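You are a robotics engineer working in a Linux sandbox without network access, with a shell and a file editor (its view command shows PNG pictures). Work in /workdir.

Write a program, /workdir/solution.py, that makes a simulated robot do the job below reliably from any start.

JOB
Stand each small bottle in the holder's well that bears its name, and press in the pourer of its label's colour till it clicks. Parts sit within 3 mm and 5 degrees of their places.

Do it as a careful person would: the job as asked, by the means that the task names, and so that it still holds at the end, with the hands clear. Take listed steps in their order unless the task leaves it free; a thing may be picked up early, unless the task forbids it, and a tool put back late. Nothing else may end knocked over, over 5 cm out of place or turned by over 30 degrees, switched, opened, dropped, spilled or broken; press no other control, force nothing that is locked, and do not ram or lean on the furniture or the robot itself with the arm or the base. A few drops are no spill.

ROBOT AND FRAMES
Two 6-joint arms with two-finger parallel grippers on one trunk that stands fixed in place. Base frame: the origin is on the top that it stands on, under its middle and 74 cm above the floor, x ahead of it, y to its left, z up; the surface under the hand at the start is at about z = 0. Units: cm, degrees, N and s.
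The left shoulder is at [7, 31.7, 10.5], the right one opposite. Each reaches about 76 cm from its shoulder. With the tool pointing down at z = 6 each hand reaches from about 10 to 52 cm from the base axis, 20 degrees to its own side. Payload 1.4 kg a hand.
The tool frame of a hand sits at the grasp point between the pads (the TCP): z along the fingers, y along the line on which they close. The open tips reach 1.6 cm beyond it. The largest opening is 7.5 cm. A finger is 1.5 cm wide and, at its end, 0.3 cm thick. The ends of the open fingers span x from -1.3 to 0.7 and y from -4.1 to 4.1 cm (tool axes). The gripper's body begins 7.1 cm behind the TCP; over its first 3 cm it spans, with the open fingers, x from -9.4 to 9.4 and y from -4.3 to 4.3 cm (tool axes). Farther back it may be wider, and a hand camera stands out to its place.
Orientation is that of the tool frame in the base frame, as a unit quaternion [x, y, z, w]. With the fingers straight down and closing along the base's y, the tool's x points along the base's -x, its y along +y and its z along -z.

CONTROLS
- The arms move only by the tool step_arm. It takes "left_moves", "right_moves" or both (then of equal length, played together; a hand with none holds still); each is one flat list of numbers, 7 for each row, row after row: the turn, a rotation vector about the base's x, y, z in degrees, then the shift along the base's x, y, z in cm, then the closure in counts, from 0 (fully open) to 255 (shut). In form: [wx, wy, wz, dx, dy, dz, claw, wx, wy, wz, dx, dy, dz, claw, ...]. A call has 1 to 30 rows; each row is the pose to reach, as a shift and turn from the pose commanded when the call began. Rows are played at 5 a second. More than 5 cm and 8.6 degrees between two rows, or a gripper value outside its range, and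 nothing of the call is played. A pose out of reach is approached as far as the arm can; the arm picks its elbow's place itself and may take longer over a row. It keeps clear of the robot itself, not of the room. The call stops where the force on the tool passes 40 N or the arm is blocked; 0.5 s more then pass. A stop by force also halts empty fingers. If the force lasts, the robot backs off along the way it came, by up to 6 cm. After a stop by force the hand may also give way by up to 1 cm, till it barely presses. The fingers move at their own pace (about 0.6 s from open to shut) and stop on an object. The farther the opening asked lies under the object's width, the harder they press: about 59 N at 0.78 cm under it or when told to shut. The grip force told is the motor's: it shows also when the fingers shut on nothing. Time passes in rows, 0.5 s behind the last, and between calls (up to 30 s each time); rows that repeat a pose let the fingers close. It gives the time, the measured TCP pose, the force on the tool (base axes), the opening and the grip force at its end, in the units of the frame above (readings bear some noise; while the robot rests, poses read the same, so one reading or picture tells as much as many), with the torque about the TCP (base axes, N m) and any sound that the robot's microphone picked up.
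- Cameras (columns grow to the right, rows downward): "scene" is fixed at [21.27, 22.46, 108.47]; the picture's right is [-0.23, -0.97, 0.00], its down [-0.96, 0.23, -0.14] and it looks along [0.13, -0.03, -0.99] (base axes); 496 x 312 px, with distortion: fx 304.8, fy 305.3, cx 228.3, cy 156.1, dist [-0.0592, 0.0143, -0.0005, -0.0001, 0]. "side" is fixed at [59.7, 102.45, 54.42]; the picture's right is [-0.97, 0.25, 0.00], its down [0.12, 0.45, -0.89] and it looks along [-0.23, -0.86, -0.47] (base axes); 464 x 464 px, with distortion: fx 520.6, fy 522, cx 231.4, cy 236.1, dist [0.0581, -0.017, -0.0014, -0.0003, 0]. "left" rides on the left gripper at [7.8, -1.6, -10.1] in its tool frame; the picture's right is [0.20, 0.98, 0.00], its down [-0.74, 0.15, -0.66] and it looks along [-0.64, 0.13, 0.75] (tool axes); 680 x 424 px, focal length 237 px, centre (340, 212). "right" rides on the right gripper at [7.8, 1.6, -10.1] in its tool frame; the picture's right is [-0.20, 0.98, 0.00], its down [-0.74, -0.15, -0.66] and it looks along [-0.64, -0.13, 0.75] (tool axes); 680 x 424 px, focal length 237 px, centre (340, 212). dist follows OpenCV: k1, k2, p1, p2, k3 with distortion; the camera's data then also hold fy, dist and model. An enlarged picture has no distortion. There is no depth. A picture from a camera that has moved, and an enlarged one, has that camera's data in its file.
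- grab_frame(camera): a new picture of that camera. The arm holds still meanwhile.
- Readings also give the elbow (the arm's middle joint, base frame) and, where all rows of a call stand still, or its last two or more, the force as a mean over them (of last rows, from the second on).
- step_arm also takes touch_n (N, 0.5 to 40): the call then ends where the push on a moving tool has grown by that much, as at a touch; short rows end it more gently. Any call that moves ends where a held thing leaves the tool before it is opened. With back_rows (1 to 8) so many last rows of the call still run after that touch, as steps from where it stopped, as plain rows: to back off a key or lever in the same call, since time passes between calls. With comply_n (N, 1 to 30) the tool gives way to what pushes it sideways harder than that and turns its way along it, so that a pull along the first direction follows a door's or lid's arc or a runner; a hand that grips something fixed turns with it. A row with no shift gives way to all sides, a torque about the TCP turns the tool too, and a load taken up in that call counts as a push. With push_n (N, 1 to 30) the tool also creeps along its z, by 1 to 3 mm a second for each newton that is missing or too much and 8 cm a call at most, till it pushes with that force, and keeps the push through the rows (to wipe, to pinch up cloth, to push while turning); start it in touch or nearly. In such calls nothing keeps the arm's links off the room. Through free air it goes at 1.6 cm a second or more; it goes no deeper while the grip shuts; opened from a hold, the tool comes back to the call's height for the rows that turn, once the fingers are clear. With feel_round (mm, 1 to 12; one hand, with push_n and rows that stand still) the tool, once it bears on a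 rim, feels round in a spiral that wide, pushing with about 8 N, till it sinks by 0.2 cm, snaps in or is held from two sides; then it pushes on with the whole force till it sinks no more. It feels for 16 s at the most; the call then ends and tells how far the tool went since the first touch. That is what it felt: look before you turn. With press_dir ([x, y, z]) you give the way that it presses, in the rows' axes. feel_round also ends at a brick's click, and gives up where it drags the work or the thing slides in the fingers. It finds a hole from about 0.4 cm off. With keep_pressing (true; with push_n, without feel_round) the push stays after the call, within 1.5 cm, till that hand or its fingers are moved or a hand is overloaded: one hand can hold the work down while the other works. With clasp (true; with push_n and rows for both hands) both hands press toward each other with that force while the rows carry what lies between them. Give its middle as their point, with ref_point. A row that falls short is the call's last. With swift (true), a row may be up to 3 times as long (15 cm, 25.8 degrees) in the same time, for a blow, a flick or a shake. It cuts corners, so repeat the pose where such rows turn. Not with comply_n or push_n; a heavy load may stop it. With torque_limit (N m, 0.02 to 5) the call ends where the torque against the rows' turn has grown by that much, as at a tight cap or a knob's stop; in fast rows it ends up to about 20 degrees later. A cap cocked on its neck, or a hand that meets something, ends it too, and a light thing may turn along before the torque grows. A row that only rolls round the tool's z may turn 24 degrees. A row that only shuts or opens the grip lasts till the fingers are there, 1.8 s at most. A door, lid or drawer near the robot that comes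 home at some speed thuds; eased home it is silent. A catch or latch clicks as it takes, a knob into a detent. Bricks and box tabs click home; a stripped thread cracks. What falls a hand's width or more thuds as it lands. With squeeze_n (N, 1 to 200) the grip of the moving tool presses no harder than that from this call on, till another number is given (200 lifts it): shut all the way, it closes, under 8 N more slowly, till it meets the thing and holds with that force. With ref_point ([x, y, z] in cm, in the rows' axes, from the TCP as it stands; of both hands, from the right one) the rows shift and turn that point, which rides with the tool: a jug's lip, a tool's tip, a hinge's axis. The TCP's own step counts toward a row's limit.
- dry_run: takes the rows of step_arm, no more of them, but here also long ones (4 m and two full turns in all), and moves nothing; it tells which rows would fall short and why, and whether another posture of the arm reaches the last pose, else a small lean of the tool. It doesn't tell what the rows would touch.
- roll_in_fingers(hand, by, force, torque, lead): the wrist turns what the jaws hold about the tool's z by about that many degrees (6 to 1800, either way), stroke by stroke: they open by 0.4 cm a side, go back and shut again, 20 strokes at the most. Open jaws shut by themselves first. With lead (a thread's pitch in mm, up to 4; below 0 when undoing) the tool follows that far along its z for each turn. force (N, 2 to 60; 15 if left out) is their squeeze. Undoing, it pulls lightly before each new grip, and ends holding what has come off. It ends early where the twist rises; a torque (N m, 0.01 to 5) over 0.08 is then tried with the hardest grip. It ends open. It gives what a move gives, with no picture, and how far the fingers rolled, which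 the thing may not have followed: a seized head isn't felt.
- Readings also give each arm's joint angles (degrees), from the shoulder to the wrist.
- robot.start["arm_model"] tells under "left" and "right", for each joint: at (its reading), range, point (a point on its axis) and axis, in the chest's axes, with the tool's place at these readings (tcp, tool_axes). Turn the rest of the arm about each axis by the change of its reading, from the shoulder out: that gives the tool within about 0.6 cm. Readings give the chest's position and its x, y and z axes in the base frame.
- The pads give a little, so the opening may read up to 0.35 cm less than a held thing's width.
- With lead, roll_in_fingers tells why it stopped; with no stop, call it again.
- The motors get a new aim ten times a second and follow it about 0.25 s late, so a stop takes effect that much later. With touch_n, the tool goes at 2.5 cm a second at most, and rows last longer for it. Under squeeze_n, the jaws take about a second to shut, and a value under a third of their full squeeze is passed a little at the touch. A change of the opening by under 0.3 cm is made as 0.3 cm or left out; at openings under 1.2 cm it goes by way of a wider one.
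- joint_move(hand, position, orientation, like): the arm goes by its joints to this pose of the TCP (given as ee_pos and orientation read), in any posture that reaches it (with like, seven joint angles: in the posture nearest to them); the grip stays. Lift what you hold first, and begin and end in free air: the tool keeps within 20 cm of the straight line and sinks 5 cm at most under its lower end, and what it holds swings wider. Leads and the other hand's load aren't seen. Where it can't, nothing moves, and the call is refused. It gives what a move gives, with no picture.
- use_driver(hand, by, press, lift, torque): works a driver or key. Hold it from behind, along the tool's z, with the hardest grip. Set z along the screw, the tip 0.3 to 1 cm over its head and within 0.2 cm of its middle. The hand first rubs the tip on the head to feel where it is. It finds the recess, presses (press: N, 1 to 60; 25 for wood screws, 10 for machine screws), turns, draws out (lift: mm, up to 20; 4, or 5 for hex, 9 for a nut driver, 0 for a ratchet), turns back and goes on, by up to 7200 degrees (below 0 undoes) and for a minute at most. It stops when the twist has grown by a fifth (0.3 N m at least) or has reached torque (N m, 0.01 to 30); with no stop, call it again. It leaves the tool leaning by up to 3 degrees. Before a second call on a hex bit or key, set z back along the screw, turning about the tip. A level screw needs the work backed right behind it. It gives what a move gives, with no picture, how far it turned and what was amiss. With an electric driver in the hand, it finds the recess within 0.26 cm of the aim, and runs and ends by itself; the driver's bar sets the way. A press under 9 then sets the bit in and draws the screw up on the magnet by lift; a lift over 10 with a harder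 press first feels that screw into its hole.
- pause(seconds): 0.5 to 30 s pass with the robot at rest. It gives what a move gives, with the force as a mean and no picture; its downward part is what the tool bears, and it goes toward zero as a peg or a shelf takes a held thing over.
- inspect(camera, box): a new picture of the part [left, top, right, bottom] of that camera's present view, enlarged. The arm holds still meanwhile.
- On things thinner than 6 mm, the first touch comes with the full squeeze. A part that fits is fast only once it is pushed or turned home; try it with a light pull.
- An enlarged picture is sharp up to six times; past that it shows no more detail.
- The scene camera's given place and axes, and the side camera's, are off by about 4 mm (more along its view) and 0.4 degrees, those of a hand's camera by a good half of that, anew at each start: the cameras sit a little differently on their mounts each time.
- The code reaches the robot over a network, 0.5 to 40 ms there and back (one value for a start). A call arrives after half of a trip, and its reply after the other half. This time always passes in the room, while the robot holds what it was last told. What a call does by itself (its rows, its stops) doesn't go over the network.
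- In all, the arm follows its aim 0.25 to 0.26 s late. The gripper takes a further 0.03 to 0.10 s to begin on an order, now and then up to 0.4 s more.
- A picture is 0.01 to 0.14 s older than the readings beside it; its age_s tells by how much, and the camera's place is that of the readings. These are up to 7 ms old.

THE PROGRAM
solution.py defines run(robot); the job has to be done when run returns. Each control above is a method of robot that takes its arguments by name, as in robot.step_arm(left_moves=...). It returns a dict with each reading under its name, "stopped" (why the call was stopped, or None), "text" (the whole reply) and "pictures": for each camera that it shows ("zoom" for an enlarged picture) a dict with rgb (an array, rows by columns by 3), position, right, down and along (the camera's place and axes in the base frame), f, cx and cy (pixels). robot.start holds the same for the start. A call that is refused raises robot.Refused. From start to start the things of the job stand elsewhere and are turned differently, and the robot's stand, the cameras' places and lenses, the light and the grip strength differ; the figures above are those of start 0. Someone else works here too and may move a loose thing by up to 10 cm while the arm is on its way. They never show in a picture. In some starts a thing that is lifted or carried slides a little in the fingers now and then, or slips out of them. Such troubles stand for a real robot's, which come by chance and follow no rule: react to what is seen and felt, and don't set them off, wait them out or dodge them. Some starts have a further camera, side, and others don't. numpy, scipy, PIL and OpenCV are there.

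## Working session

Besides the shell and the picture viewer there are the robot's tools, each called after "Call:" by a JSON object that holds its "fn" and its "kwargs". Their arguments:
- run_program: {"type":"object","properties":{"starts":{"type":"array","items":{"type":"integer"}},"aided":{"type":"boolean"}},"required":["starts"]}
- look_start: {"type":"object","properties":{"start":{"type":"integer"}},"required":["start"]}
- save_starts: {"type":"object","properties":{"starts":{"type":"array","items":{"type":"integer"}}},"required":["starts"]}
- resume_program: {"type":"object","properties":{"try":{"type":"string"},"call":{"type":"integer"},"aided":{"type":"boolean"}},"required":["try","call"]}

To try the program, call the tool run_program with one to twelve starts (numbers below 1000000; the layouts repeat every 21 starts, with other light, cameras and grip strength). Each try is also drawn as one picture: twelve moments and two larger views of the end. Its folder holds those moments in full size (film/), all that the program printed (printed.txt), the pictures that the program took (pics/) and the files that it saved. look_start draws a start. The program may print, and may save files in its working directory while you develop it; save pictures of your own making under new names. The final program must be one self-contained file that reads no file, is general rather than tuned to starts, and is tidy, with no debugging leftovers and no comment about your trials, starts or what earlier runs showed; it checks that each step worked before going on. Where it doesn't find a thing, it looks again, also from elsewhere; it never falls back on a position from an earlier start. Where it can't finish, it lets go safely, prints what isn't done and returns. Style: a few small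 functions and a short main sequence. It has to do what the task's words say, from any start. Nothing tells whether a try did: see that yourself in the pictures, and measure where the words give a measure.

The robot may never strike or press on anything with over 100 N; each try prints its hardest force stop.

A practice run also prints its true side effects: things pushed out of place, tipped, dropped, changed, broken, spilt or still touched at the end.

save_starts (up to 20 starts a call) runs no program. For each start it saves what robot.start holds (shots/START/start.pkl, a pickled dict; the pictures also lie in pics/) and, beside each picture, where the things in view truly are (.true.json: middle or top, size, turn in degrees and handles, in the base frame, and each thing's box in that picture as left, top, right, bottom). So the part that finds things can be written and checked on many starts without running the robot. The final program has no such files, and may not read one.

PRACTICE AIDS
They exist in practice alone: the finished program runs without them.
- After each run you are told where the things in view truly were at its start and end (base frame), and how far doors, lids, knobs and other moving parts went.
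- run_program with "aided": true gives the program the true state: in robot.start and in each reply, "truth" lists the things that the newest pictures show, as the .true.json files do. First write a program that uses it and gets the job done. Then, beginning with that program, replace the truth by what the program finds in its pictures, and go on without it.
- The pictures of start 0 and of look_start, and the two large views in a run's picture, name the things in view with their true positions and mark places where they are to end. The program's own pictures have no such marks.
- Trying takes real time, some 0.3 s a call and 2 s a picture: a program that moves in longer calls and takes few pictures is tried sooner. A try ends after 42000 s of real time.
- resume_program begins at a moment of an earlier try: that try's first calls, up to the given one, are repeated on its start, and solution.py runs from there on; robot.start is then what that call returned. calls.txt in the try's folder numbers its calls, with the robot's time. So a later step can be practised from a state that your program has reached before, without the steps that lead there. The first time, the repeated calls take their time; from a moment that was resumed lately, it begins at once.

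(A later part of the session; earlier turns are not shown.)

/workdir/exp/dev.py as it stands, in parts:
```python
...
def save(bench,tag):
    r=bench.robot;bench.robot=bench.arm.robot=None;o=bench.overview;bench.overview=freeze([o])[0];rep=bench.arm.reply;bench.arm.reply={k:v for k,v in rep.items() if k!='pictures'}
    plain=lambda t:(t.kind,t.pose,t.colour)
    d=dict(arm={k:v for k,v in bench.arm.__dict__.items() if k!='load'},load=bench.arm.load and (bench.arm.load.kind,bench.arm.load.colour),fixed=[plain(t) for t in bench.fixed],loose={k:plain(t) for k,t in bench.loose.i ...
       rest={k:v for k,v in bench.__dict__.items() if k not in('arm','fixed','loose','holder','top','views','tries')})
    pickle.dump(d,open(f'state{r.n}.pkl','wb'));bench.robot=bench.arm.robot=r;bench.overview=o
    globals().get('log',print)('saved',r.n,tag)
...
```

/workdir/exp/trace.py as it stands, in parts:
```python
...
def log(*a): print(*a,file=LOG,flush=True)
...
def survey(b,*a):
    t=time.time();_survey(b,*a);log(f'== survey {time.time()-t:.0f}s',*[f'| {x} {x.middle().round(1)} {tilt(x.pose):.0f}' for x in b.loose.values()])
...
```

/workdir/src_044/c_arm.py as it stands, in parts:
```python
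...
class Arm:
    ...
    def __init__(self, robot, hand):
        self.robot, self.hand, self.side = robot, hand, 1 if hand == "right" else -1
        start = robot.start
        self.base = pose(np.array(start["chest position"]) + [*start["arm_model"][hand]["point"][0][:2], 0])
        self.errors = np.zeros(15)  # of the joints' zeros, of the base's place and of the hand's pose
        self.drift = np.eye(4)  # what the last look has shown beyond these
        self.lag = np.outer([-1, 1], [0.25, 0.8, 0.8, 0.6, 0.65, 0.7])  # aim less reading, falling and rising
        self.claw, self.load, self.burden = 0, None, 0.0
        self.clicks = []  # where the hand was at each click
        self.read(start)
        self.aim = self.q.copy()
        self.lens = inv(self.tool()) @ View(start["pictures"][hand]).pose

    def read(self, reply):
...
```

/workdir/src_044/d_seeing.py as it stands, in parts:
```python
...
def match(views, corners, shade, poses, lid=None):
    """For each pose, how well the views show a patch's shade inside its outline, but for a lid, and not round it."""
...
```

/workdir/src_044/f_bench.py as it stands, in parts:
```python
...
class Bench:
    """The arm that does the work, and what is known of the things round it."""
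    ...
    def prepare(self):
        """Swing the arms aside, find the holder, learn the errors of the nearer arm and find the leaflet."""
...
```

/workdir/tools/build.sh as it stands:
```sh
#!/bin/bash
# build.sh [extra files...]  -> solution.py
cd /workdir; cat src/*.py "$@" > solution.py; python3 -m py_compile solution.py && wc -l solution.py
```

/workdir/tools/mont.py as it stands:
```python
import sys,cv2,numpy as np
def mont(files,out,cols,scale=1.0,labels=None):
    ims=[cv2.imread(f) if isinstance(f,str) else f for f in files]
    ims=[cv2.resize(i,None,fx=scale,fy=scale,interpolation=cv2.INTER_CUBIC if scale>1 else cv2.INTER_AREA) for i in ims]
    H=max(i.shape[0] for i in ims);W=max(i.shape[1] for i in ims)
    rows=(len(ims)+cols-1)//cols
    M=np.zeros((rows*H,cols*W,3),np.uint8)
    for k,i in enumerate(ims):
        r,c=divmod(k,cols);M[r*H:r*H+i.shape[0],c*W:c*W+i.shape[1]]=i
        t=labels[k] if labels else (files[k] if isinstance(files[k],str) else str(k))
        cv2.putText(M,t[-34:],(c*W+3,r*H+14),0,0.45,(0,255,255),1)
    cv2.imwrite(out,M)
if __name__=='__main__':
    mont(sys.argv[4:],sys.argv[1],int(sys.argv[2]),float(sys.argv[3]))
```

View /workdir/runs/045_start162/film.png

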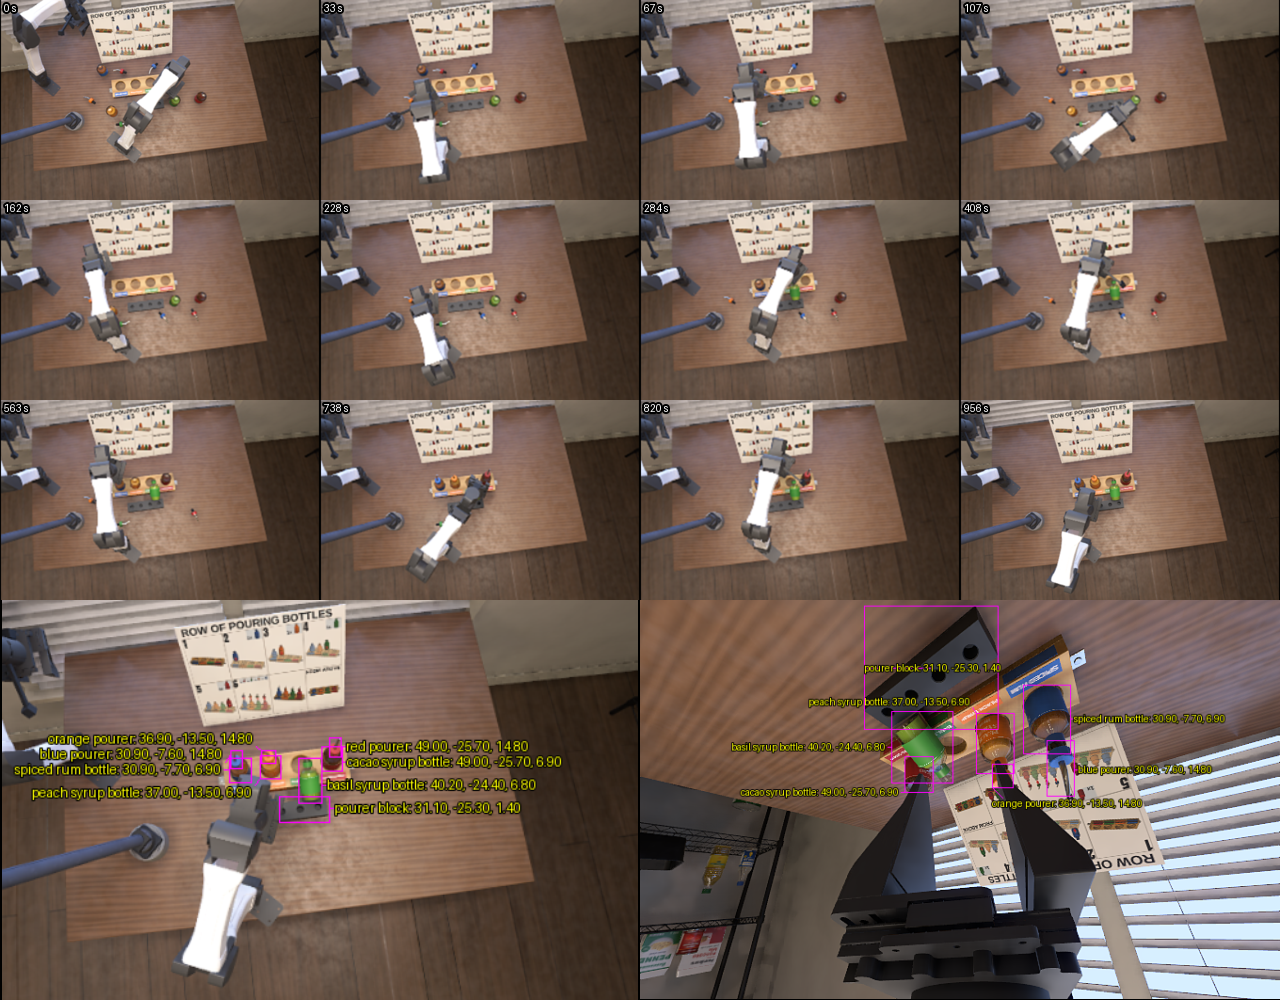

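```bash
cd /workdir; ls runs/045_start162 | head -30; ls runs/045_start162/pics | wc -l; grep -n "left the tool\|blocked" runs/045_start162/calls.txt runs/045_start169/calls.txt | cut -c1-250; head -5 runs/045_start162/calls.txt; cat exp/dev.py exp/trace.py
```

```text
calls.txt
film
film.png
pics
printed.txt
solution.py
530
1 2.4 s step_arm
2 4.7 s step_arm
3 7.5 s step_arm
4 10.2 s step_arm
5 10.3 s grab_frame
# ---- dev helpers
import time, pickle, os
np.set_printoptions(precision=2,suppress=True,linewidth=170)
NAMES=dict(zip(('spiced','peach','basil','cacao'),COLOURS))
COUNT=[0]
def overlay(view,things,arm=None,k=1):
    im=cv2.resize((view.rgb[...,::-1]**.75*255).astype(np.uint8),None,fx=k,fy=k)
    for t in things:
        T=arm.tool()@t.pose if arm is not None and t is arm.load else t.pose
        for X,_,form,_ in outlines(t):
            L=apply(inv(view.pose)@T,X)
            if L[:,2].min()<1: continue
            h=view.pixels(L);A,B,_=borders(L,h,form);h=(h+.5)*k-.5
            for a,b in zip(h[A],h[B]):
                if np.abs(a).max()<5000 and np.abs(b).max()<5000:
                    for u in np.arange(0,1,6/max(norm(b-a),6)): cv2.circle(im,tuple(np.rint(a+u*(b-a)).astype(int)),0,(0,255,255),-1)
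    return im
def dump(tag,views,things,arm=None):
    for i,v in enumerate(views):
        cv2.imwrite(f'd{COUNT[0]:03d}_{tag}_{i}.jpg',overlay(v,things,arm))
    COUNT[0]+=1
def true_things(reply):
    out={}
    for t in reply['truth']:
        n=t['name'].split()
        if n[-1]=='bottle': out['bottle',NAMES[n[0]]]=t
        elif n[-1]=='pourer': out['pourer',n[0]]=t
        else: out[n[-1],None]=t
    return out
def tell(arm,tag):
    r=arm.reply
    extra={k:v for k,v in r.items() if not k.startswith(('left_','right_','chest')) and k not in('text','pictures','truth','t','stopped') and 'allow' not in k}
    print(f'{tag:14s} t={r["t"]} tool',arm.tool()[:3,3],'aim-q',arm.aim-arm.q,'F',arm.force,'open',arm.opening,extra or '')
class Counting:
    def __init__(s,r): s.r=r;s.n=0;s.pics=0;s.truth=None;s.seen=[];s.start=r.start;s.Refused=r.Refused;s.log=[]
    def __getattr__(s,k):
        f=getattr(s.r,k)
        def g(**kw):
            s.n+=1;s.pics+=k in('grab_frame','inspect');rep=f(**kw)
            if 'truth' in rep: s.truth=rep['truth'];s.seen=list({t['name']:t for t in s.seen+rep['truth']}.values())
            return rep
        return g
def save(bench,tag):
    r=bench.robot;bench.robot=bench.arm.robot=None;o=bench.overview;bench.overview=freeze([o])[0];rep=bench.arm.reply;bench.arm.reply={k:v for k,v in rep.items() if k!='pictures'}
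    plain=lambda t:(t.kind,t.pose,t.colour)
    d=dict(arm={k:v for k,v in bench.arm.__dict__.items() if k!='load'},load=bench.arm.load and (bench.arm.load.kind,bench.arm.load.colour),fixed=[plain(t) for t in bench.fixed],loose={k:plain(t) for k,t in bench.loose.items()},
       rest={k:v for k,v in bench.__dict__.items() if k not in('arm','fixed','loose','holder','top','views','tries')})
    pickle.dump(d,open(f'state{r.n}.pkl','wb'));bench.robot=bench.arm.robot=r;bench.overview=o
    globals().get('log',print)('saved',r.n,tag)
def restore(robot,f):
    d=pickle.load(open(f,'rb')) if isinstance(f,str) else pickle.loads(f);b=Bench.__new__(Bench);b.__dict__.update(d['rest']);b.robot=robot;b.views=[];b.__dict__.setdefault('misses',Counter());b.tries=Counter();b.__dict__.setdefault('patience',20)
    v=View.__new__(View);v.__dict__.update(b.overview);v.rgb=v.rgb.astype(np.float32)/255;v.clear=np.ones(v.rgb.shape[:2],np.uint8);b.overview=v
    b.arm=Arm.__new__(Arm);b.arm.__dict__.update(d['arm']);b.arm.robot=robot
    if robot is None: b.arm.admits=lambda tool:True
    b.fixed=[Thing(*t) for t in d['fixed']];b.holder=[t for t in b.fixed if t.kind=='holder'][0];b.loose={k:Thing(*t) for k,t in d['loose'].items()};b.arm.load=d['load'] and b.loose[d['load']]
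    return b
def freeze(views):
    return [dict(v.__dict__,rgb=(v.rgb*255+.5).astype(np.uint8),blurred={},clear=None) for v in views]
LOG=open('log.txt','w');LOOKS=open('looks.pkl','wb')
def log(*a): print(*a,file=LOG,flush=True)
_look=look
def look(arm,views,spreads,*a,**k):
    import sys;fr=sys._getframe(1);bench=fr.f_locals.get('bench')
    if len(views)>1:
        pickle.dump(dict(id=COUNT[0],by=fr.f_code.co_name,pics=arm.robot.pics,tool=arm.tool(),lens=arm.lens,q=arm.q,opening=arm.opening,views=[{k:v for k,v in w.__dict__.items() if k not in('rgb','blurred','clear')} for w in views],
           things=[(t.kind,t.pose,t.colour,spreads[t],t is arm.load) for t in spreads],args=a,truth=arm.robot.truth),LOOKS);LOOKS.flush()
    d0=arm.tool();p0={t:t.pose for t in spreads};sh,cov=_look(arm,views,spreads,*a,**k)
    log(f' look d{COUNT[0]:03d} hand',gap(d0,arm.tool()),*[f'| {t.kind[0]}{t.colour[0] if t.kind in("bottle","pourer") else ""} {sh[t].max(0)[:3] if t.kind!="holder" else sh[t].sum().round(1)} {gap(p0[t],t.pose) if spreads[t] is not None and spreads[t][3]>.15 else ""}' for t in spreads])
    if len(views)>1: dump('look',views[-1:],list(spreads),arm)
    else: COUNT[0]+=1
    return sh,cov
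_play=Arm.play
def play(arm,aims,**k):
    try: _play(arm,aims,**k)
    finally:
        r=arm.reply;extra={k:v for k,v in r.items() if not k.startswith(('left_','right_','chest')) and k not in('text','pictures','truth','t') and v and 'allow' not in k}
        log(f'{arm.robot.n} t={r["t"]} n{len(aims)} held',arm.held()[:3,3],'aim-q',arm.aim-arm.q,'F',arm.force,'op',arm.opening,extra or '')
Arm.play=play
def traced(f,keep=False):
    def g(*a,**k):
        t=time.time();log('>>',f.__name__,*[x for x in a if isinstance(x,Thing)])
        if keep: save(a[0],f.__name__)
        try: r=f(*a,**k)
        except Setback as e: log('!!',f.__name__,e);raise
        log('<<',f.__name__,f'{time.time()-t:.1f}s',r if np.isscalar(r) else (r.width,r.cost) if isinstance(r,Grip) else '');return r
    g.__name__=f.__name__
    return g
for n_ in ('reach_for','take','bring','line_up','lower','feed','let_go','calibrate'): globals()[n_]=traced(globals()[n_])
for n_ in ('set_aside','turn_round','stand','insert','press','back_out'): globals()[n_]=traced(globals()[n_],True)
_tour=Bench.tour
def tour(b,*a):
    vs=_tour(b,*a)
    pickle.dump(dict(id=COUNT[0],by='tour',pics=b.robot.pics,views=[{k:v for k,v in w.__dict__.items() if k not in('rgb','blurred','clear')} for w in vs],fixed=[(t.kind,t.pose,t.colour) for t in b.fixed],base=b.arm.base,truth=b.robot.seen),LOOKS);LOOKS.flush();b.robot.seen=[]
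    return vs
Bench.tour=tour
_survey=Bench.survey
def survey(b,*a):
    t=time.time();_survey(b,*a);log(f'== survey {time.time()-t:.0f}s',*[f'| {x} {x.middle().round(1)} {tilt(x.pose):.0f}' for x in b.loose.values()])
Bench.survey=survey
_run=run
def run(robot):
    t=time.time();robot=Counting(robot)
    try:
        if 'STATE' in globals():
            b=restore(robot,STATE);robot.n=RESUME;globals().get('resumed',work)(b)
        else: _run(robot)
    except Exception as e:
        import traceback;log(traceback.format_exc());print('CRASH',repr(e))
    finally: log(f'== end {time.time()-t:.0f}s {robot.n} calls')
```

```bash
cd /workdir; cat runs/045_start162/printed.txt; awk '$2>245 && $2<345' runs/045_start162/calls.txt | awk '{printf "%s:%s:%s ", $1,$2,substr($4,1,4)}'; echo; ls runs/045_start162/pics | grep png | tail -50 | tr '\n' ' '; ls runs/045_start162/film; cat exp/t51.py | head -60
```

```text
Setback: the arm was stopped: stopped in row 11 (right hand): the held thing left the tool; the commanded pose is now the measured one.
Not done: the green bottle is not in its well.
Not done: the green pourer has not clicked into its bottle.
188:246.8:step 189:248.7:step 190:250.7:step 191:252.6:step 192:254.5:step 193:255.9:step 194:255.9:grab 195:255.9:insp 196:257.2:step 197:259.0:step 198:261.3:step 199:261.4:grab 200:261.4:insp 201:261.7:dry_ 202:262.0:dry_ 203:262.0:dry_ 204:262.2:dry_ 205:262.3:dry_ 206:262.3:dry_ 207:264.4:step 208:267.5:step 209:267.6:grab 210:267.6:insp 211:269.4:step 212:271.5:step 213:271.6:grab 214:271.6:insp 215:274.1:step 216:275.8:step 217:278.3:step 218:281.1:step 219:282.3:step 220:284.0:step 221:285.7:step 222:287.3:step 223:290.5:step 224:290.5:grab 225:290.6:insp 226:290.6:insp 227:294.1:step 228:294.1:grab 229:297.4:step 230:297.4:grab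 231:299.5:step 232:299.5:grab 233:303.2:step 234:303.2:grab 235:303.3:insp 236:303.4:insp 237:305.4:step 238:305.4:grab 239:307.5:step 240:307.5:grab 241:309.8:step 242:309.8:grab 243:323.6:step 244:323.6:grab 245:323.7:insp 246:323.7:insp 247:327.1:step 248:327.2:grab 249:330.6:step 250:330.6:grab 251:333.3:step 252:333.4:grab 253:337.0:step 254:337.1:grab 255:337.1:insp 256:337.2:insp 257:339.0:step 258:339.0:grab 259:341.5:step 260:341.5:grab 261:344.2:step 262:344.2:grab 
666_right.png 668_right.png 670_right.png 671_zoom.png 672_zoom.png 674_right.png 676_right.png 678_right.png 680_right.png 681_zoom.png 682_zoom.png 684_right.png 686_right.png 688_right.png 695_right.png 696_zoom.png 697_zoom.png 699_right.png 701_right.png 703_right.png 705_right.png 706_zoom.png 707_zoom.png 709_right.png 711_right.png 713_right.png 715_right.png 716_zoom.png 717_zoom.png 719_right.png 721_right.png 723_right.png 725_right.png 726_zoom.png 727_zoom.png 729_right.png 731_right.png 734_right.png 736_right.png 737_zoom.png 738_zoom.png 740_right.png 742_right.png 744_right.png 746_right.png 747_zoom.png 748_zoom.png 750_right.png 752_right.png 754_right.png 00_0s.png
01_33s.png
02_67s.png
03_107s.png
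04_162s.png
05_228s.png
06_284s.png
07_408s.png
08_563s.png
09_738s.png
10_820s.png
11_956s.png
from tools.offl import *
from tools.replay import *
from tools.mont import mont
load_src(globals());G=globals()
def tour_views(r):
    vs=[]
    for d,f in zip(r['views'],r['files']):
        v=View.__new__(View);v.__dict__.update(d);v.rgb=cv2.imread(f)[...,::-1].astype(np.float32)/255;v.blurred={};v.clear=np.ones(v.rgb.shape[:2],np.uint8);vs.append(v)
    return vs
_loc=locate
def locate(*a):
    s=_loc(*a)
    if VERB: print('   ',a[1].middle(),round(tilt(a[1].pose)),((s[:,0]**2+s[:,0]*s[:,1]).sum()).round(2))
    return s
```

```bash
cd /workdir; ls runs/045_start162/pics | grep png | awk -F_ '$1>=215 && $1<=262' | tr '\n' ' '; f=$(ls runs/045_start162/pics/*.png | awk -F'[/_]' '$5>=222 && $5<=250' | head -12); python3 tools/mont.py v/m.jpg 3 0.75 $f; echo $f
```

```text
223_right.png 224_zoom.png 228_right.png 229_zoom.png 238_right.png 239_zoom.png 243_right.png 244_zoom.png 255_right.png 256_zoom.png 257_zoom.png 259_right.png 261_right.png runs/045_start162/pics/223_right.png runs/045_start162/pics/224_zoom.png runs/045_start162/pics/228_right.png runs/045_start162/pics/229_zoom.png runs/045_start162/pics/238_right.png runs/045_start162/pics/239_zoom.png runs/045_start162/pics/243_right.png runs/045_start162/pics/244_zoom.png
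```

View /workdir/v/m.jpg

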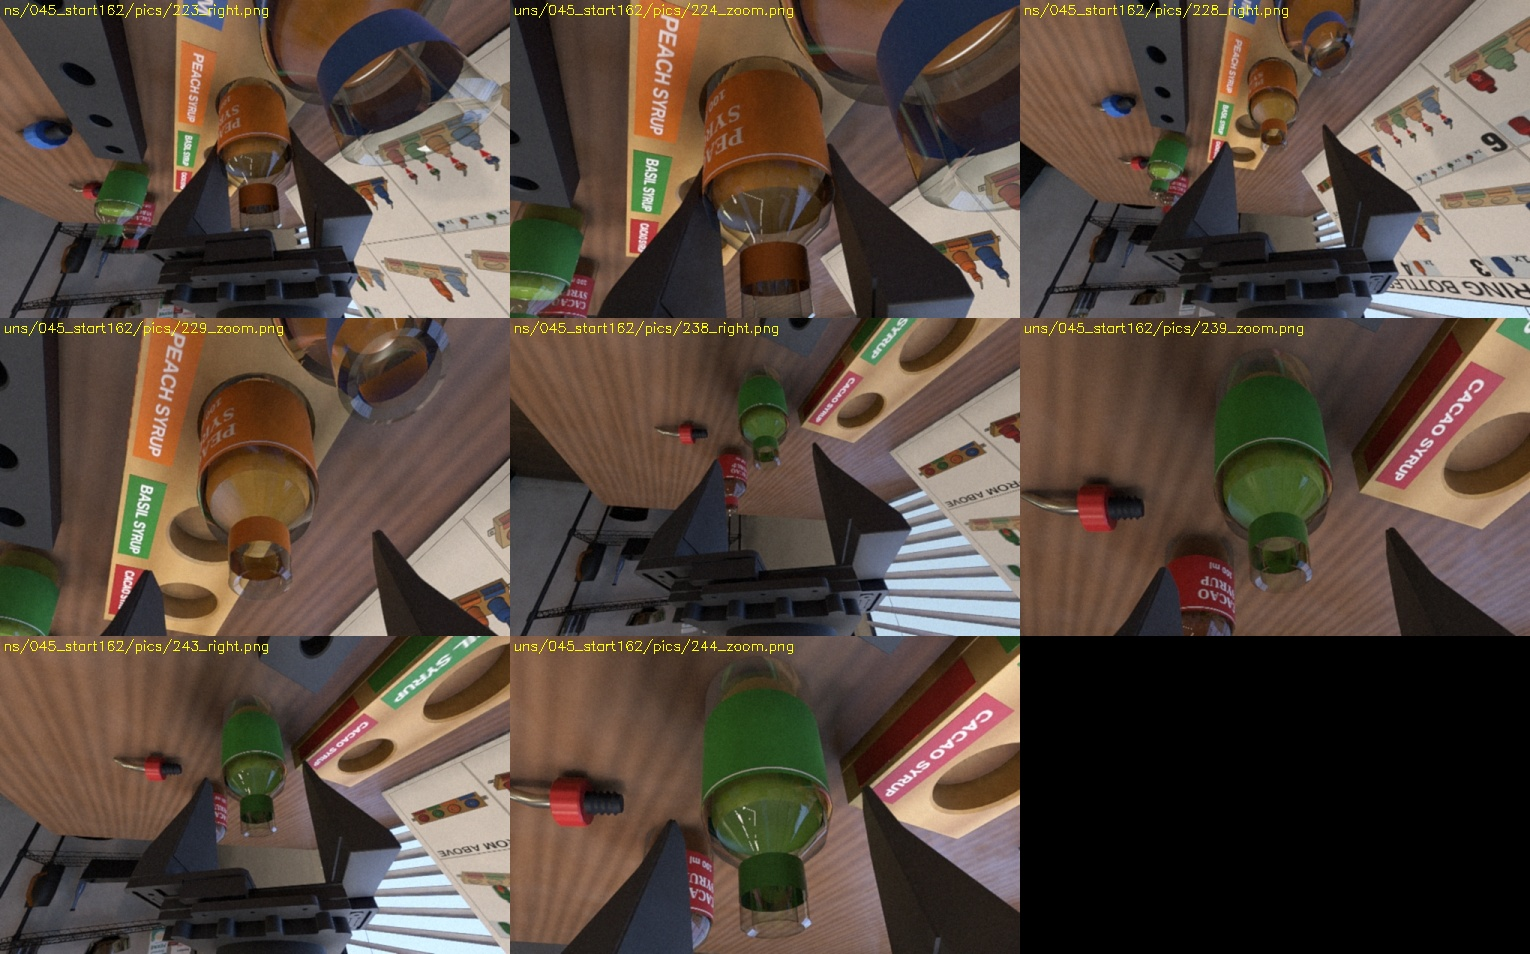

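```bash
cd /workdir; f=$(ls runs/045_start162/pics/*.png | awk -F'[/_]' '$5>=255 && $5<=275' | head -12); python3 tools/mont.py v/m.jpg 3 0.75 $f; cat tools/offl.py tools/replay.py
```

```text
import glob,pickle,json
from tools.util import *
def load_src(g,*extra):
    for f in sorted(glob.glob('/workdir/src/*.py'))+['/workdir/exp/dev.py',*extra]: exec(compile(open(f).read(),f,'exec'),g)
def thaw(g,ds):
    out=[]
    for d in ds:
        v=g['View'].__new__(g['View']);v.__dict__.update(d);v.rgb=d['rgb'].astype(np.float32)/255;v.blurred={};v.clear=np.ones(v.rgb.shape[:2],np.uint8);out.append(v)
    return out
def load_survey(g,f):
    d=pickle.load(open(f,'rb'));vs=thaw(g,d['views']);th=[g['Thing'](*t) for t in d['things']]
    sc=[v for v in vs if v.pose[2,3]>80];h=g['Thing']('holder',th[0].pose,th[0].colour);g['locate'](sc,h,(1,1,1,.01,.01,.01),.6,.15)
    for v in sc: v.pose[:3,3]-=h.pose[:3,3]-th[0].pose[:3,3]
    s=int(f.split('start')[-1].split('/')[0]);s=28 if s%21==7 else s%21
    T=g['true_things']({'truth':[x for f in glob.glob(f'shots/{s}/pics/*.true.json') for x in json.load(open(f))['things']]})
    return d,vs,th,T
def crops(g,vs,x,r=6,n=160,extra=()):
    out=[]
    for v in vs:
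        p=g['apply'](x.pose,(0,0,4));L=g['apply'](np.linalg.inv(v.pose),p);uv=v.project(p)
        if L[2]<3 or not v.holds(uv): continue
        k=n/2/(r*v.f[0]/L[2]);M=np.array([[k,0,n/2-k*uv[0]],[0,k,n/2-k*uv[1]]])
        im=cv2.warpAffine((v.rgb[...,::-1]**.75*255).astype(np.uint8),M,(n,n),flags=cv2.INTER_CUBIC)
        for X,*_ in g['outlines'](x)+list(extra):
            h=cv2.convexHull((v.project(g['apply'](x.pose,X))@M[:,:2].T+M[:,2]).astype(np.float32))[:,0]
            for a,b in zip(h,np.roll(h,-1,0)):
                for u in np.arange(0,1,5/max(np.linalg.norm(b-a),5)): cv2.circle(im,tuple(np.rint(a+u*(b-a)).astype(int)),0,(0,255,255),-1)
        if x.kind=='pourer':
            for u in v.project(g['apply'](x.pose,g['SPOUT']))@M[:,:2].T+M[:,2]: cv2.circle(im,tuple(np.rint(u).astype(int)),1,(255,0,255),-1)
        out.append(im)
    return out
import pickle,glob,os,cv2,numpy as np
def records(run):
    f=open(run+'/looks.pkl','rb');pics=[p for p in sorted(glob.glob(run+'/pics/*.png'),key=lambda s:int(os.path.basename(s).split('_')[0])) if not os.path.basename(p).startswith('000_')];out=[]
    while True:
        try: r=pickle.load(f)
        except EOFError: break
        r['files']=pics[r['pics']-len(r['views']):r['pics']];r['run']=run;out.append(r)
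    return out
def build(g,r):
    vs=[]
    for d,f in zip(r['views'],r['files']):
        v=g['View'].__new__(g['View']);v.__dict__.update(d);v.rgb=cv2.imread(f)[...,::-1].astype(np.float32)/255;v.blurred={};v.clear=np.ones(v.rgb.shape[:2],np.uint8);vs.append(v)
    class A:
        lens=r['lens'];drift=np.eye(4);load=None;opening=r['opening']
        def tool(s): return r['tool']@s.drift
        def held(s): return s.tool()@s.load.pose if s.load else s.tool()
    a=A();sp={}
    for k,p,c,s,l in r['things']:
        t=g['Thing'](k,p.copy(),c);sp[t]=s
        if l: a.load=t
    return a,vs,sp
def centre(g,a,t):
    return g['apply'](a.held() if t is a.load else t.pose,(0,0,4.0 if t.kind=='pourer' else 5.9))
```

View /workdir/v/m.jpg

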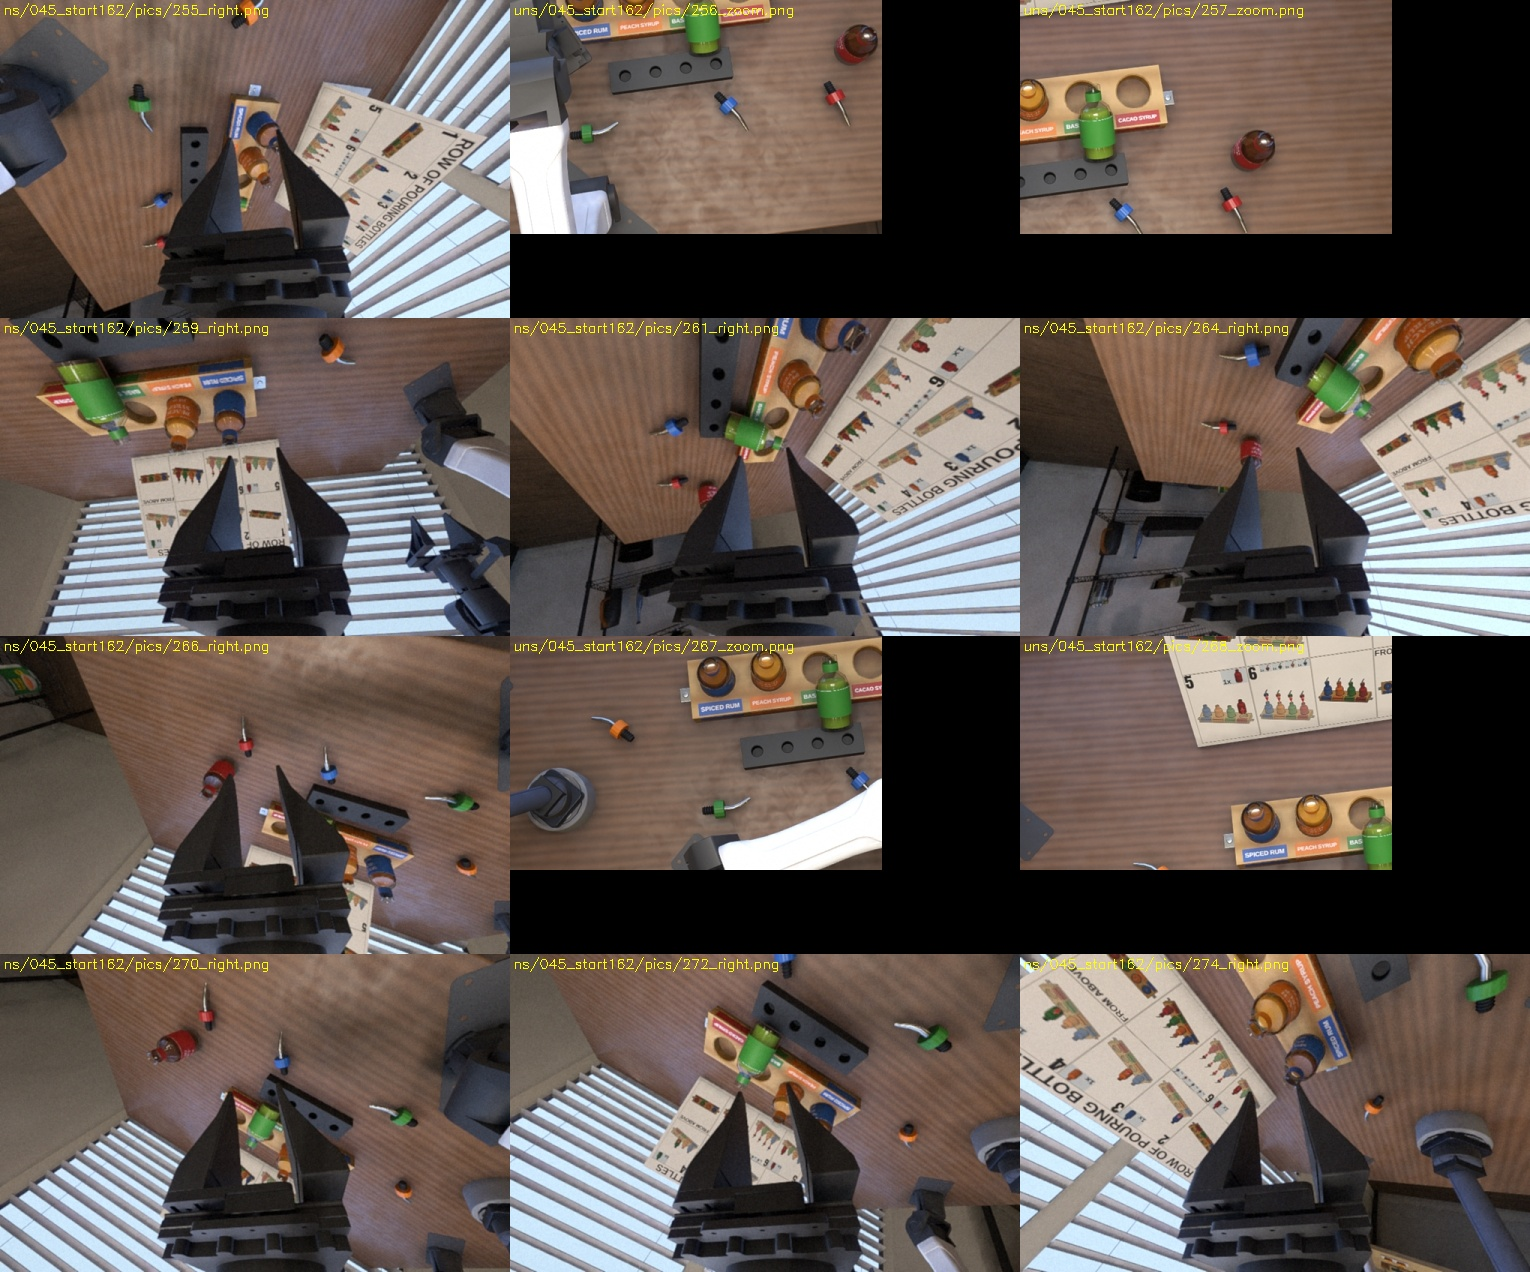

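```bash
cd /workdir; cp solution.py v/final_045.py; tools/build.sh exp/dev.py exp/trace.py; df -h /workdir | tail -1; du -sh runs
```

```text
1629 solution.py
/dev/vda        252G  8.5G   73G  11% /
6.6G	runs
```

Call:
{"fn": "run_program", "kwargs": {"starts": [162,165,169], "aided": true}}

```text
start 162: the program ran to its end; ended at 763 s after 600 calls; force stops 0; side effects: none; picture: runs/046_start162/film.png
truly, at the start (base frame, cm): spiced rum bottle middle [31.5, 5.8, 5.9], turned 54.0 degrees; peach syrup bottle middle [17.0, -13.3, 5.9], turned 1.0 degrees; basil syrup bottle middle [42.4, -36.7, 5.9], turned 92.0 degrees; cacao syrup bottle middle [52.5, -46.7, 5.9], turned -160.0 degrees; blue pourer middle [51.0, -14.9, 1.5], turned -99.0 degrees; orange pourer middle [14.5, 1.7, 1.5], turned -179.0 degrees; green pourer middle [15.5, -21.9, 1.5], turned 44.0 degrees; red pourer middle [38.1, -1.1, 1.5], turned -162.0 degrees; pourer block middle [31.1, -25.5, 1.4], turned -45.0 degrees; leaflet middle [57.2, 3.2, 13.3], turned -43.0 degrees
truly, at the end (base frame, cm): spiced rum bottle middle [30.9, -7.7, 6.9], turned 56.0 degrees; peach syrup bottle middle [36.9, -13.6, 6.9], turned -48.0 degrees; basil syrup bottle middle [43.0, -19.6, 6.9], turned 82.0 degrees; cacao syrup bottle middle [48.9, -25.7, 6.9], turned -149.0 degrees; blue pourer middle [31.0, -7.7, 14.8], turned 26.0 degrees; orange pourer middle [36.9, -13.6, 14.8], turned 134.0 degrees; green pourer middle [42.9, -19.5, 14.8], turned 126.0 degrees; red pourer middle [49.0, -25.6, 14.8], turned 43.0 degrees; pourer block middle [31.1, -25.5, 1.4], turned -45.0 degrees

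start 165: the program ran to its end; ended at 923 s after 659 calls; force stops 0; side effects: none; picture: runs/046_start165/film.png
truly, at the start (base frame, cm): spiced rum bottle middle [72.9, 29.0, 5.9], turned -26.0 degrees; peach syrup bottle middle [45.9, 37.1, 5.9], turned -69.0 degrees; basil syrup bottle middle [24.4, -4.6, 5.9], turned -151.0 degrees; cacao syrup bottle middle [16.0, 2.0, 5.9], turned -17.0 degrees; blue pourer middle [48.1, 8.3, 1.5], turned -170.0 degrees; orange pourer middle [28.5, 37.0, 1.5], turned 160.0 degrees; green pourer middle [28.1, 15.6, 1.5], turned 109.0 degrees; red pourer middle [38.4, 0.7, 1.5], turned -177.0 degrees; pourer block middle [31.1, 25.5, 1.4], turned -135.0 degrees; leaflet middle [60.2, -2.4, 13.3], turned -134.0 degrees
truly, at the end (base frame, cm): spiced rum bottle middle [48.9, 25.6, 6.9], turned -16.0 degrees; peach syrup bottle middle [43.0, 19.6, 6.9], turned -47.0 degrees; basil syrup bottle middle [36.9, 13.7, 6.9], turned -41.0 degrees; cacao syrup bottle middle [30.9, 7.5, 6.9], turned -47.0 degrees; blue pourer middle [49.0, 25.6, 14.8], turned -18.0 degrees; orange pourer middle [43.0, 19.6, 14.8], turned 103.0 degrees; green pourer middle [37.0, 13.7, 14.8], turned 26.0 degrees; red pourer middle [30.9, 7.5, 14.8], turned -65.0 degrees; pourer block middle [31.1, 25.5, 1.4], turned -135.0 degrees

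start 169: the program ran to its end; ended at 939 s after 680 calls; force stops 0; side effects: none; picture: runs/046_start169/film.png
truly, at the start (base frame, cm): spiced rum bottle middle [26.5, 12.8, 5.9], turned 95.0 degrees; peach syrup bottle middle [12.1, 6.2, 5.9], turned -68.0 degrees; basil syrup bottle middle [51.5, -9.6, 5.9], turned 152.0 degrees; cacao syrup bottle middle [43.7, -48.4, 5.9], turned 134.0 degrees; blue pourer middle [42.3, -20.3, 5.0], turned 15.0 degrees; orange pourer middle [33.9, 0.8, 1.5], turned 157.0 degrees; green pourer middle [54.5, -47.6, 1.5], turned -156.0 degrees; red pourer middle [34.0, -45.0, 1.5], turned 95.0 degrees; pourer block middle [31.1, -25.5, 1.4], turned -45.0 degrees; leaflet middle [64.2, 0.0, 13.3], turned -43.0 degrees
truly, at the end (base frame, cm): spiced rum bottle middle [31.0, -7.6, 6.9], turned 73.0 degrees; peach syrup bottle middle [36.9, -13.7, 6.9], turned -163.0 degrees; basil syrup bottle middle [42.9, -19.7, 6.9], turned 150.0 degrees; cacao syrup bottle middle [48.9, -25.6, 6.9], turned 152.0 degrees; blue pourer middle [31.0, -7.6, 14.8], turned 35.0 degrees; orange pourer middle [37.0, -13.7, 14.8], turned -8.0 degrees; green pourer middle [42.9, -19.7, 14.8], turned 11.0 degrees; red pourer middle [48.9, -25.6, 14.8], turned 45.0 degrees; pourer block middle [31.1, -25.5, 1.4], turned -45.0 degrees
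Setback: the arm was stopped: stopped in row 10 (right hand): the held thing left the tool; the commanded pose is now the measured one.
```

Call:
{"fn": "save_starts", "kwargs": {"starts": [162]}}

```text
shots/162: start.pkl, pics/000_scene.true.json, pics/000_right.true.json, pics/000_left.true.json, pics/000_side.true.json
```

```bash
cd /workdir; cat tools/sub.py; ls exp | tr '\n' ' '; grep -l "left the tool" runs/04*/printed.txt | wc -l; for d in runs/04[0-4]* runs/046*; do grep -a -B3 "left the tool" $d/log.txt | grep -a "^!!" | head -1 | cut -c1-20 >/dev/null; python3 - $d <<'E'
import sys,re
L=open(sys.argv[1]+'/log.txt').read().split('\n')
top=None
for i,l in enumerate(L):
    m=re.match(r'>> (set_aside|stand|insert|press|turn_round) (\w+) (\w+)',l)
    if m: top=m.groups()
    if re.match(r'!! (set_aside|stand|insert|press|turn_round).*left the tool',l):
        s=[x for x in L[i:] if x.startswith('== survey')][0]
        m=re.search(top[1]+' '+top[2]+r' (\[.*?\] \d+)',s)
        print(sys.argv[1],top,m and m.group(1))
E
done
```

```text
def sub(f,a,b,n=1):
    f=f if '/' in f else __import__('glob').glob(f'/workdir/src/{f}*.py')[0]
    s=open(f).read();assert s.count(a)>=1,(f,a);open(f,'w').write(s.replace(a,b) if n==0 else s.replace(a,b,n))
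def between(f,a,b,new):
    f=f if '/' in f else __import__('glob').glob(f'/workdir/src/{f}*.py')[0]
    s=open(f).read();i=s.index(a);j=s.index(b,i) if b else len(s);open(f,'w').write(s[:i]+new+s[j:])
dev.py e1.py e10.py e2.py e3.py e4.py e5.py e6.py e7.py e8.py e9.py flip.pkl force.py leaf.pkl lib0.py r1.py setup.py spout.pkl state.py t1.py t10.py t11.py t12.py t13.py t14.py t15.py t16.py t17.py t18.py t19.py t2.py t20.py t21.py t22.py t23.py t24.py t25.py t26.py t27.py t28.py t29.py t3.py t30.py t31.py t32.py t33.py t34.py t35.py t36.py t37.py t38.py t39.py t4.py t40.py t41.py t42.py t43.py t44.py t45.py t46.py t47.py t48.py t49.py t5.py t50.py t51.py t52.py t6.py t60.py t61.py t62.py t63.py t64.py t65.py t66.py t67.py t68.py t69.py t7.py t70.py t71.py t72.py t73.py t74.py t75.py t8.py t9.py trace.py vis0.py 17
runs/040_start103 ('stand', 'red', 'bottle') [ 63.5 -21.    6. ] 0
runs/041_start115 ('set_aside', 'orange', 'pourer') [30.9  1.   1.5] 90
runs/041_start116 ('stand', 'red', 'bottle') [ 58.9 -48.    6. ] 0
runs/041_start123 ('stand', 'blue', 'bottle') [ 18.5 -16.5   6. ] 0
runs/042_start123 ('set_aside', 'blue', 'pourer') [46.9  6.9  1.5] 90
runs/042_start123 ('stand', 'blue', 'bottle') [73.3 29.2  6. ] 0
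runs/042_start128 ('insert', 'red', 'pourer') [19.7 11.2  1.5] 90
runs/042_start129 ('set_aside', 'blue', 'pourer') [ 36.3 -32.8   1.5] 90
runs/042_start129 ('insert', 'red', 'pourer') [ 39.  -42.4   1.5] 90
runs/044_start126 ('insert', 'green', 'pourer') [53.6 41.4  1.5] 90
runs/044_start148 ('insert', 'orange', 'pourer') [20.3 25.6  1.5] 90
runs/044_start150 ('set_aside', 'red', 'pourer') [ 16.  -24.3   1.4] 90
runs/044_start156 ('stand', 'red', 'bottle') [ 51.4 -17.6   2.6] 90
runs/044_start157 ('set_aside', 'orange', 'pourer') [ 43.  -52.3   1.5] 90
runs/046_start169 ('stand', 'red', 'bottle') [ 43.3 -48.3   6. ] 0
```

```bash
cd /workdir; cat > exp/fresh.py <<'E'
# dev only: begin anew from a resumed moment
_run0=_run
def _run(robot):
    s0=pickle.load(open('/workdir/shots/%d/start.pkl'%FRESH,'rb'))
    r=robot.pause(seconds=0.5)
    for h in ('left','right'):
        try: r=robot.joint_move(hand=h,position=r[h+'_ee_pos'],orientation=r[h+'_orientation'])
        except robot.Refused as e: log('refused',e)
    r=robot.step_arm(right_moves=[0]*7*3,left_moves=[0]*7*3)
    st=dict(s0);st.update(r);st['pictures']={c:robot.grab_frame(camera=c)['pictures'][c] for c in ('scene','left','right')}
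    robot.start=st
    if globals().get('ONLY_SURVEY'):
        b=Bench(robot);b.prepare();b.survey();save(b,'end')
    else: _run0(robot)
E
cat > exp/state.py <<'E'
FRESH=162;ONLY_SURVEY=True
E
python3 - <<'E'
import pickle
s=pickle.load(open('/workdir/shots/162/start.pkl','rb'));print(s.keys())
import pprint
src=open('/workdir/exp/fresh.py').read()
# embed the arm model, as programs may not see /workdir
src=src.replace("pickle.load(open('/workdir/shots/%d/start.pkl'%FRESH,'rb'))",repr({k:s[k] for k in ('arm_model','chest position')}))
open('/workdir/exp/fresh162.py','w').write(src)
E
tools/build.sh exp/dev.py exp/trace.py exp/state.py exp/fresh162.py
```

```text
dict_keys(['stopped', 'text', 't', 'left_ee_pos', 'left_orientation', 'left_contact_force', 'left_wrist_torque', 'left_opening', 'left_finger_force', 'left_joint angles', 'left_elbow', 'right_ee_pos', 'right_orientation', 'right_contact_force', 'right_wrist_torque', 'right_opening', 'right_finger_force', 'right_joint angles', 'right_elbow', 'chest position', 'chest axes', 'pictures', 'arm_model'])
1644 solution.py
```

Call:
{"fn": "resume_program", "kwargs": {"try": "045_start162", "call": 223, "aided": true}}

```text
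start 162: the program ran to its end; ended at 431 s after 86 calls; force stops 0; side effects: none; picture: runs/048_start162/film.png
truly, at the start (base frame, cm): spiced rum bottle middle [31.5, 5.8, 5.9], turned 54.0 degrees; peach syrup bottle middle [17.0, -13.3, 5.9], turned 1.0 degrees; basil syrup bottle middle [42.4, -36.7, 5.9], turned 92.0 degrees; cacao syrup bottle middle [52.5, -46.7, 5.9], turned -160.0 degrees; blue pourer middle [51.0, -14.9, 1.5], turned -99.0 degrees; orange pourer middle [14.5, 1.7, 1.5], turned -179.0 degrees; green pourer middle [15.5, -21.9, 1.5], turned 44.0 degrees; red pourer middle [38.1, -1.1, 1.5], turned -162.0 degrees; pourer block middle [31.1, -25.5, 1.4], turned -45.0 degrees; leaflet middle [57.2, 3.2, 13.3], turned -43.0 degrees
truly, at the end (base frame, cm): spiced rum bottle middle [30.9, -7.7, 6.9], turned 45.0 degrees; peach syrup bottle middle [37.0, -13.6, 6.9], turned -55.0 degrees; basil syrup bottle middle [40.2, -24.4, 6.8], turned 92.0 degrees; cacao syrup bottle middle [52.5, -46.7, 5.9], turned -160.0 degrees; blue pourer middle [32.1, -37.5, 1.5], turned 172.0 degrees; orange pourer middle [14.5, 1.7, 1.5], turned -179.0 degrees; green pourer middle [15.5, -21.9, 1.5], turned 44.0 degrees; red pourer middle [43.6, -50.4, 1.5], turned -24.0 degrees; pourer block middle [31.1, -25.3, 1.4], turned -44.0 degrees; leaflet middle [57.2, 3.2, 13.3], turned -43.0 degrees
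```

```bash
cd /workdir; ls runs | tail -8; grep -a "==\|!!\|saved\|refused\|Error" runs/048_start162/log.txt | cut -c1-600; ls runs/048_start162 | grep -v jpg; cat exp/t52.py | head -40
```

```text
045_start169
045_start170
045_start171
045_start173
046_start162
046_start165
046_start169
048_start162
== survey 139s | None block [ 30.9 -25.4  -0. ] 0 | blue bottle [30.8 -7.7  7. ] 0 | orange bottle [ 36.7 -13.8   7. ] 0 | red bottle [ 52.4 -46.7   6. ] 0 | blue pourer [ 32.2 -36.3   1.6] 90 | orange pourer [14.4  0.3  1.5] 91 | green pourer [ 14.5 -21.2   1.6] 89 | red pourer [ 44.  -49.3   1.5] 90
saved 86 end
== end 166s 86 calls
calls.txt
film
film.png
log.txt
looks.pkl
pics
printed.txt
solution.py
state86.pkl
from tools.offl import *
import time
load_src(globals());G=globals()
rs=np.random.default_rng(1)
def states(run): return sorted(glob.glob(run+'/state*.pkl'),key=lambda s:int(s.split('state')[1][:-4]))
ok=[]
for run in ('033_start68','033_start63','033_start71','033_start78','033_start79','033_start57'):
    b=restore(None,states('runs/'+run)[0]);arm=b.arm
    for i in range(10):
        t=b.loose['bottle',COLOURS[i%4]];p0=t.pose
        while True:
            u=rs.random();p=p0[:3,3]*u+(1-u)*b.well(t.colour)[:3,3]+rs.normal(0,3,3);p[2]=0;yaw=rs.uniform(-180,180)
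            t.pose=pose(p,(heading_of(arm,p)+yaw)*UP)@LYING['bottle']
            if min(distance(o,apply(t.pose,[(0,0,z) for z in (1,4,7,10)])).min() for o in b.around(t,TABLE))>2.8: break
        row=[];done=False
        for k in range(3):
            for lying in (False,True):
                try: places,tolls=free_places(b,t,lying)
                except NoWay: row.append('noplace');g=Grasp();continue
                g=choose_grasp(arm,t,FALLEN_GRIPS,b.around(t,TABLE),places)
                if g.grip: break
            if not g.grip: row.append('none');break
            held=inv(g.tool)@t.pose
            c=appraise(arm,raised(places,.4)@inv(held),'bottle',7.4,b.around(t,TABLE))+tolls
            row.append(f'{"lay" if lying else "UP"} {g.cost:.1f} h{g.grip.part[2,3]} t{180-tilt(g.tool):.0f}')
            arm.q=arm.aim=arm.solve(raised(g.tool,4));arm.opening=5.3;arm.load=t;t.pose=held;arm.follow=lambda *a:None
            try: travel(arm,arm.solve(raised(places[c.argmin()],3)@inv(held)),b.around())
            except Setback as e: row.append('NOROUTE')
            arm.load=None;t.pose=places[c.argmin()]
            if not lying: done=True;break
        ok.append(done)
        print(run[-2:],f'r {norm((p-arm.base[:3,3])[:2]):.0f} yaw {yaw:.0f}',row)
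        t.pose=p0
print(np.mean(ok))
```

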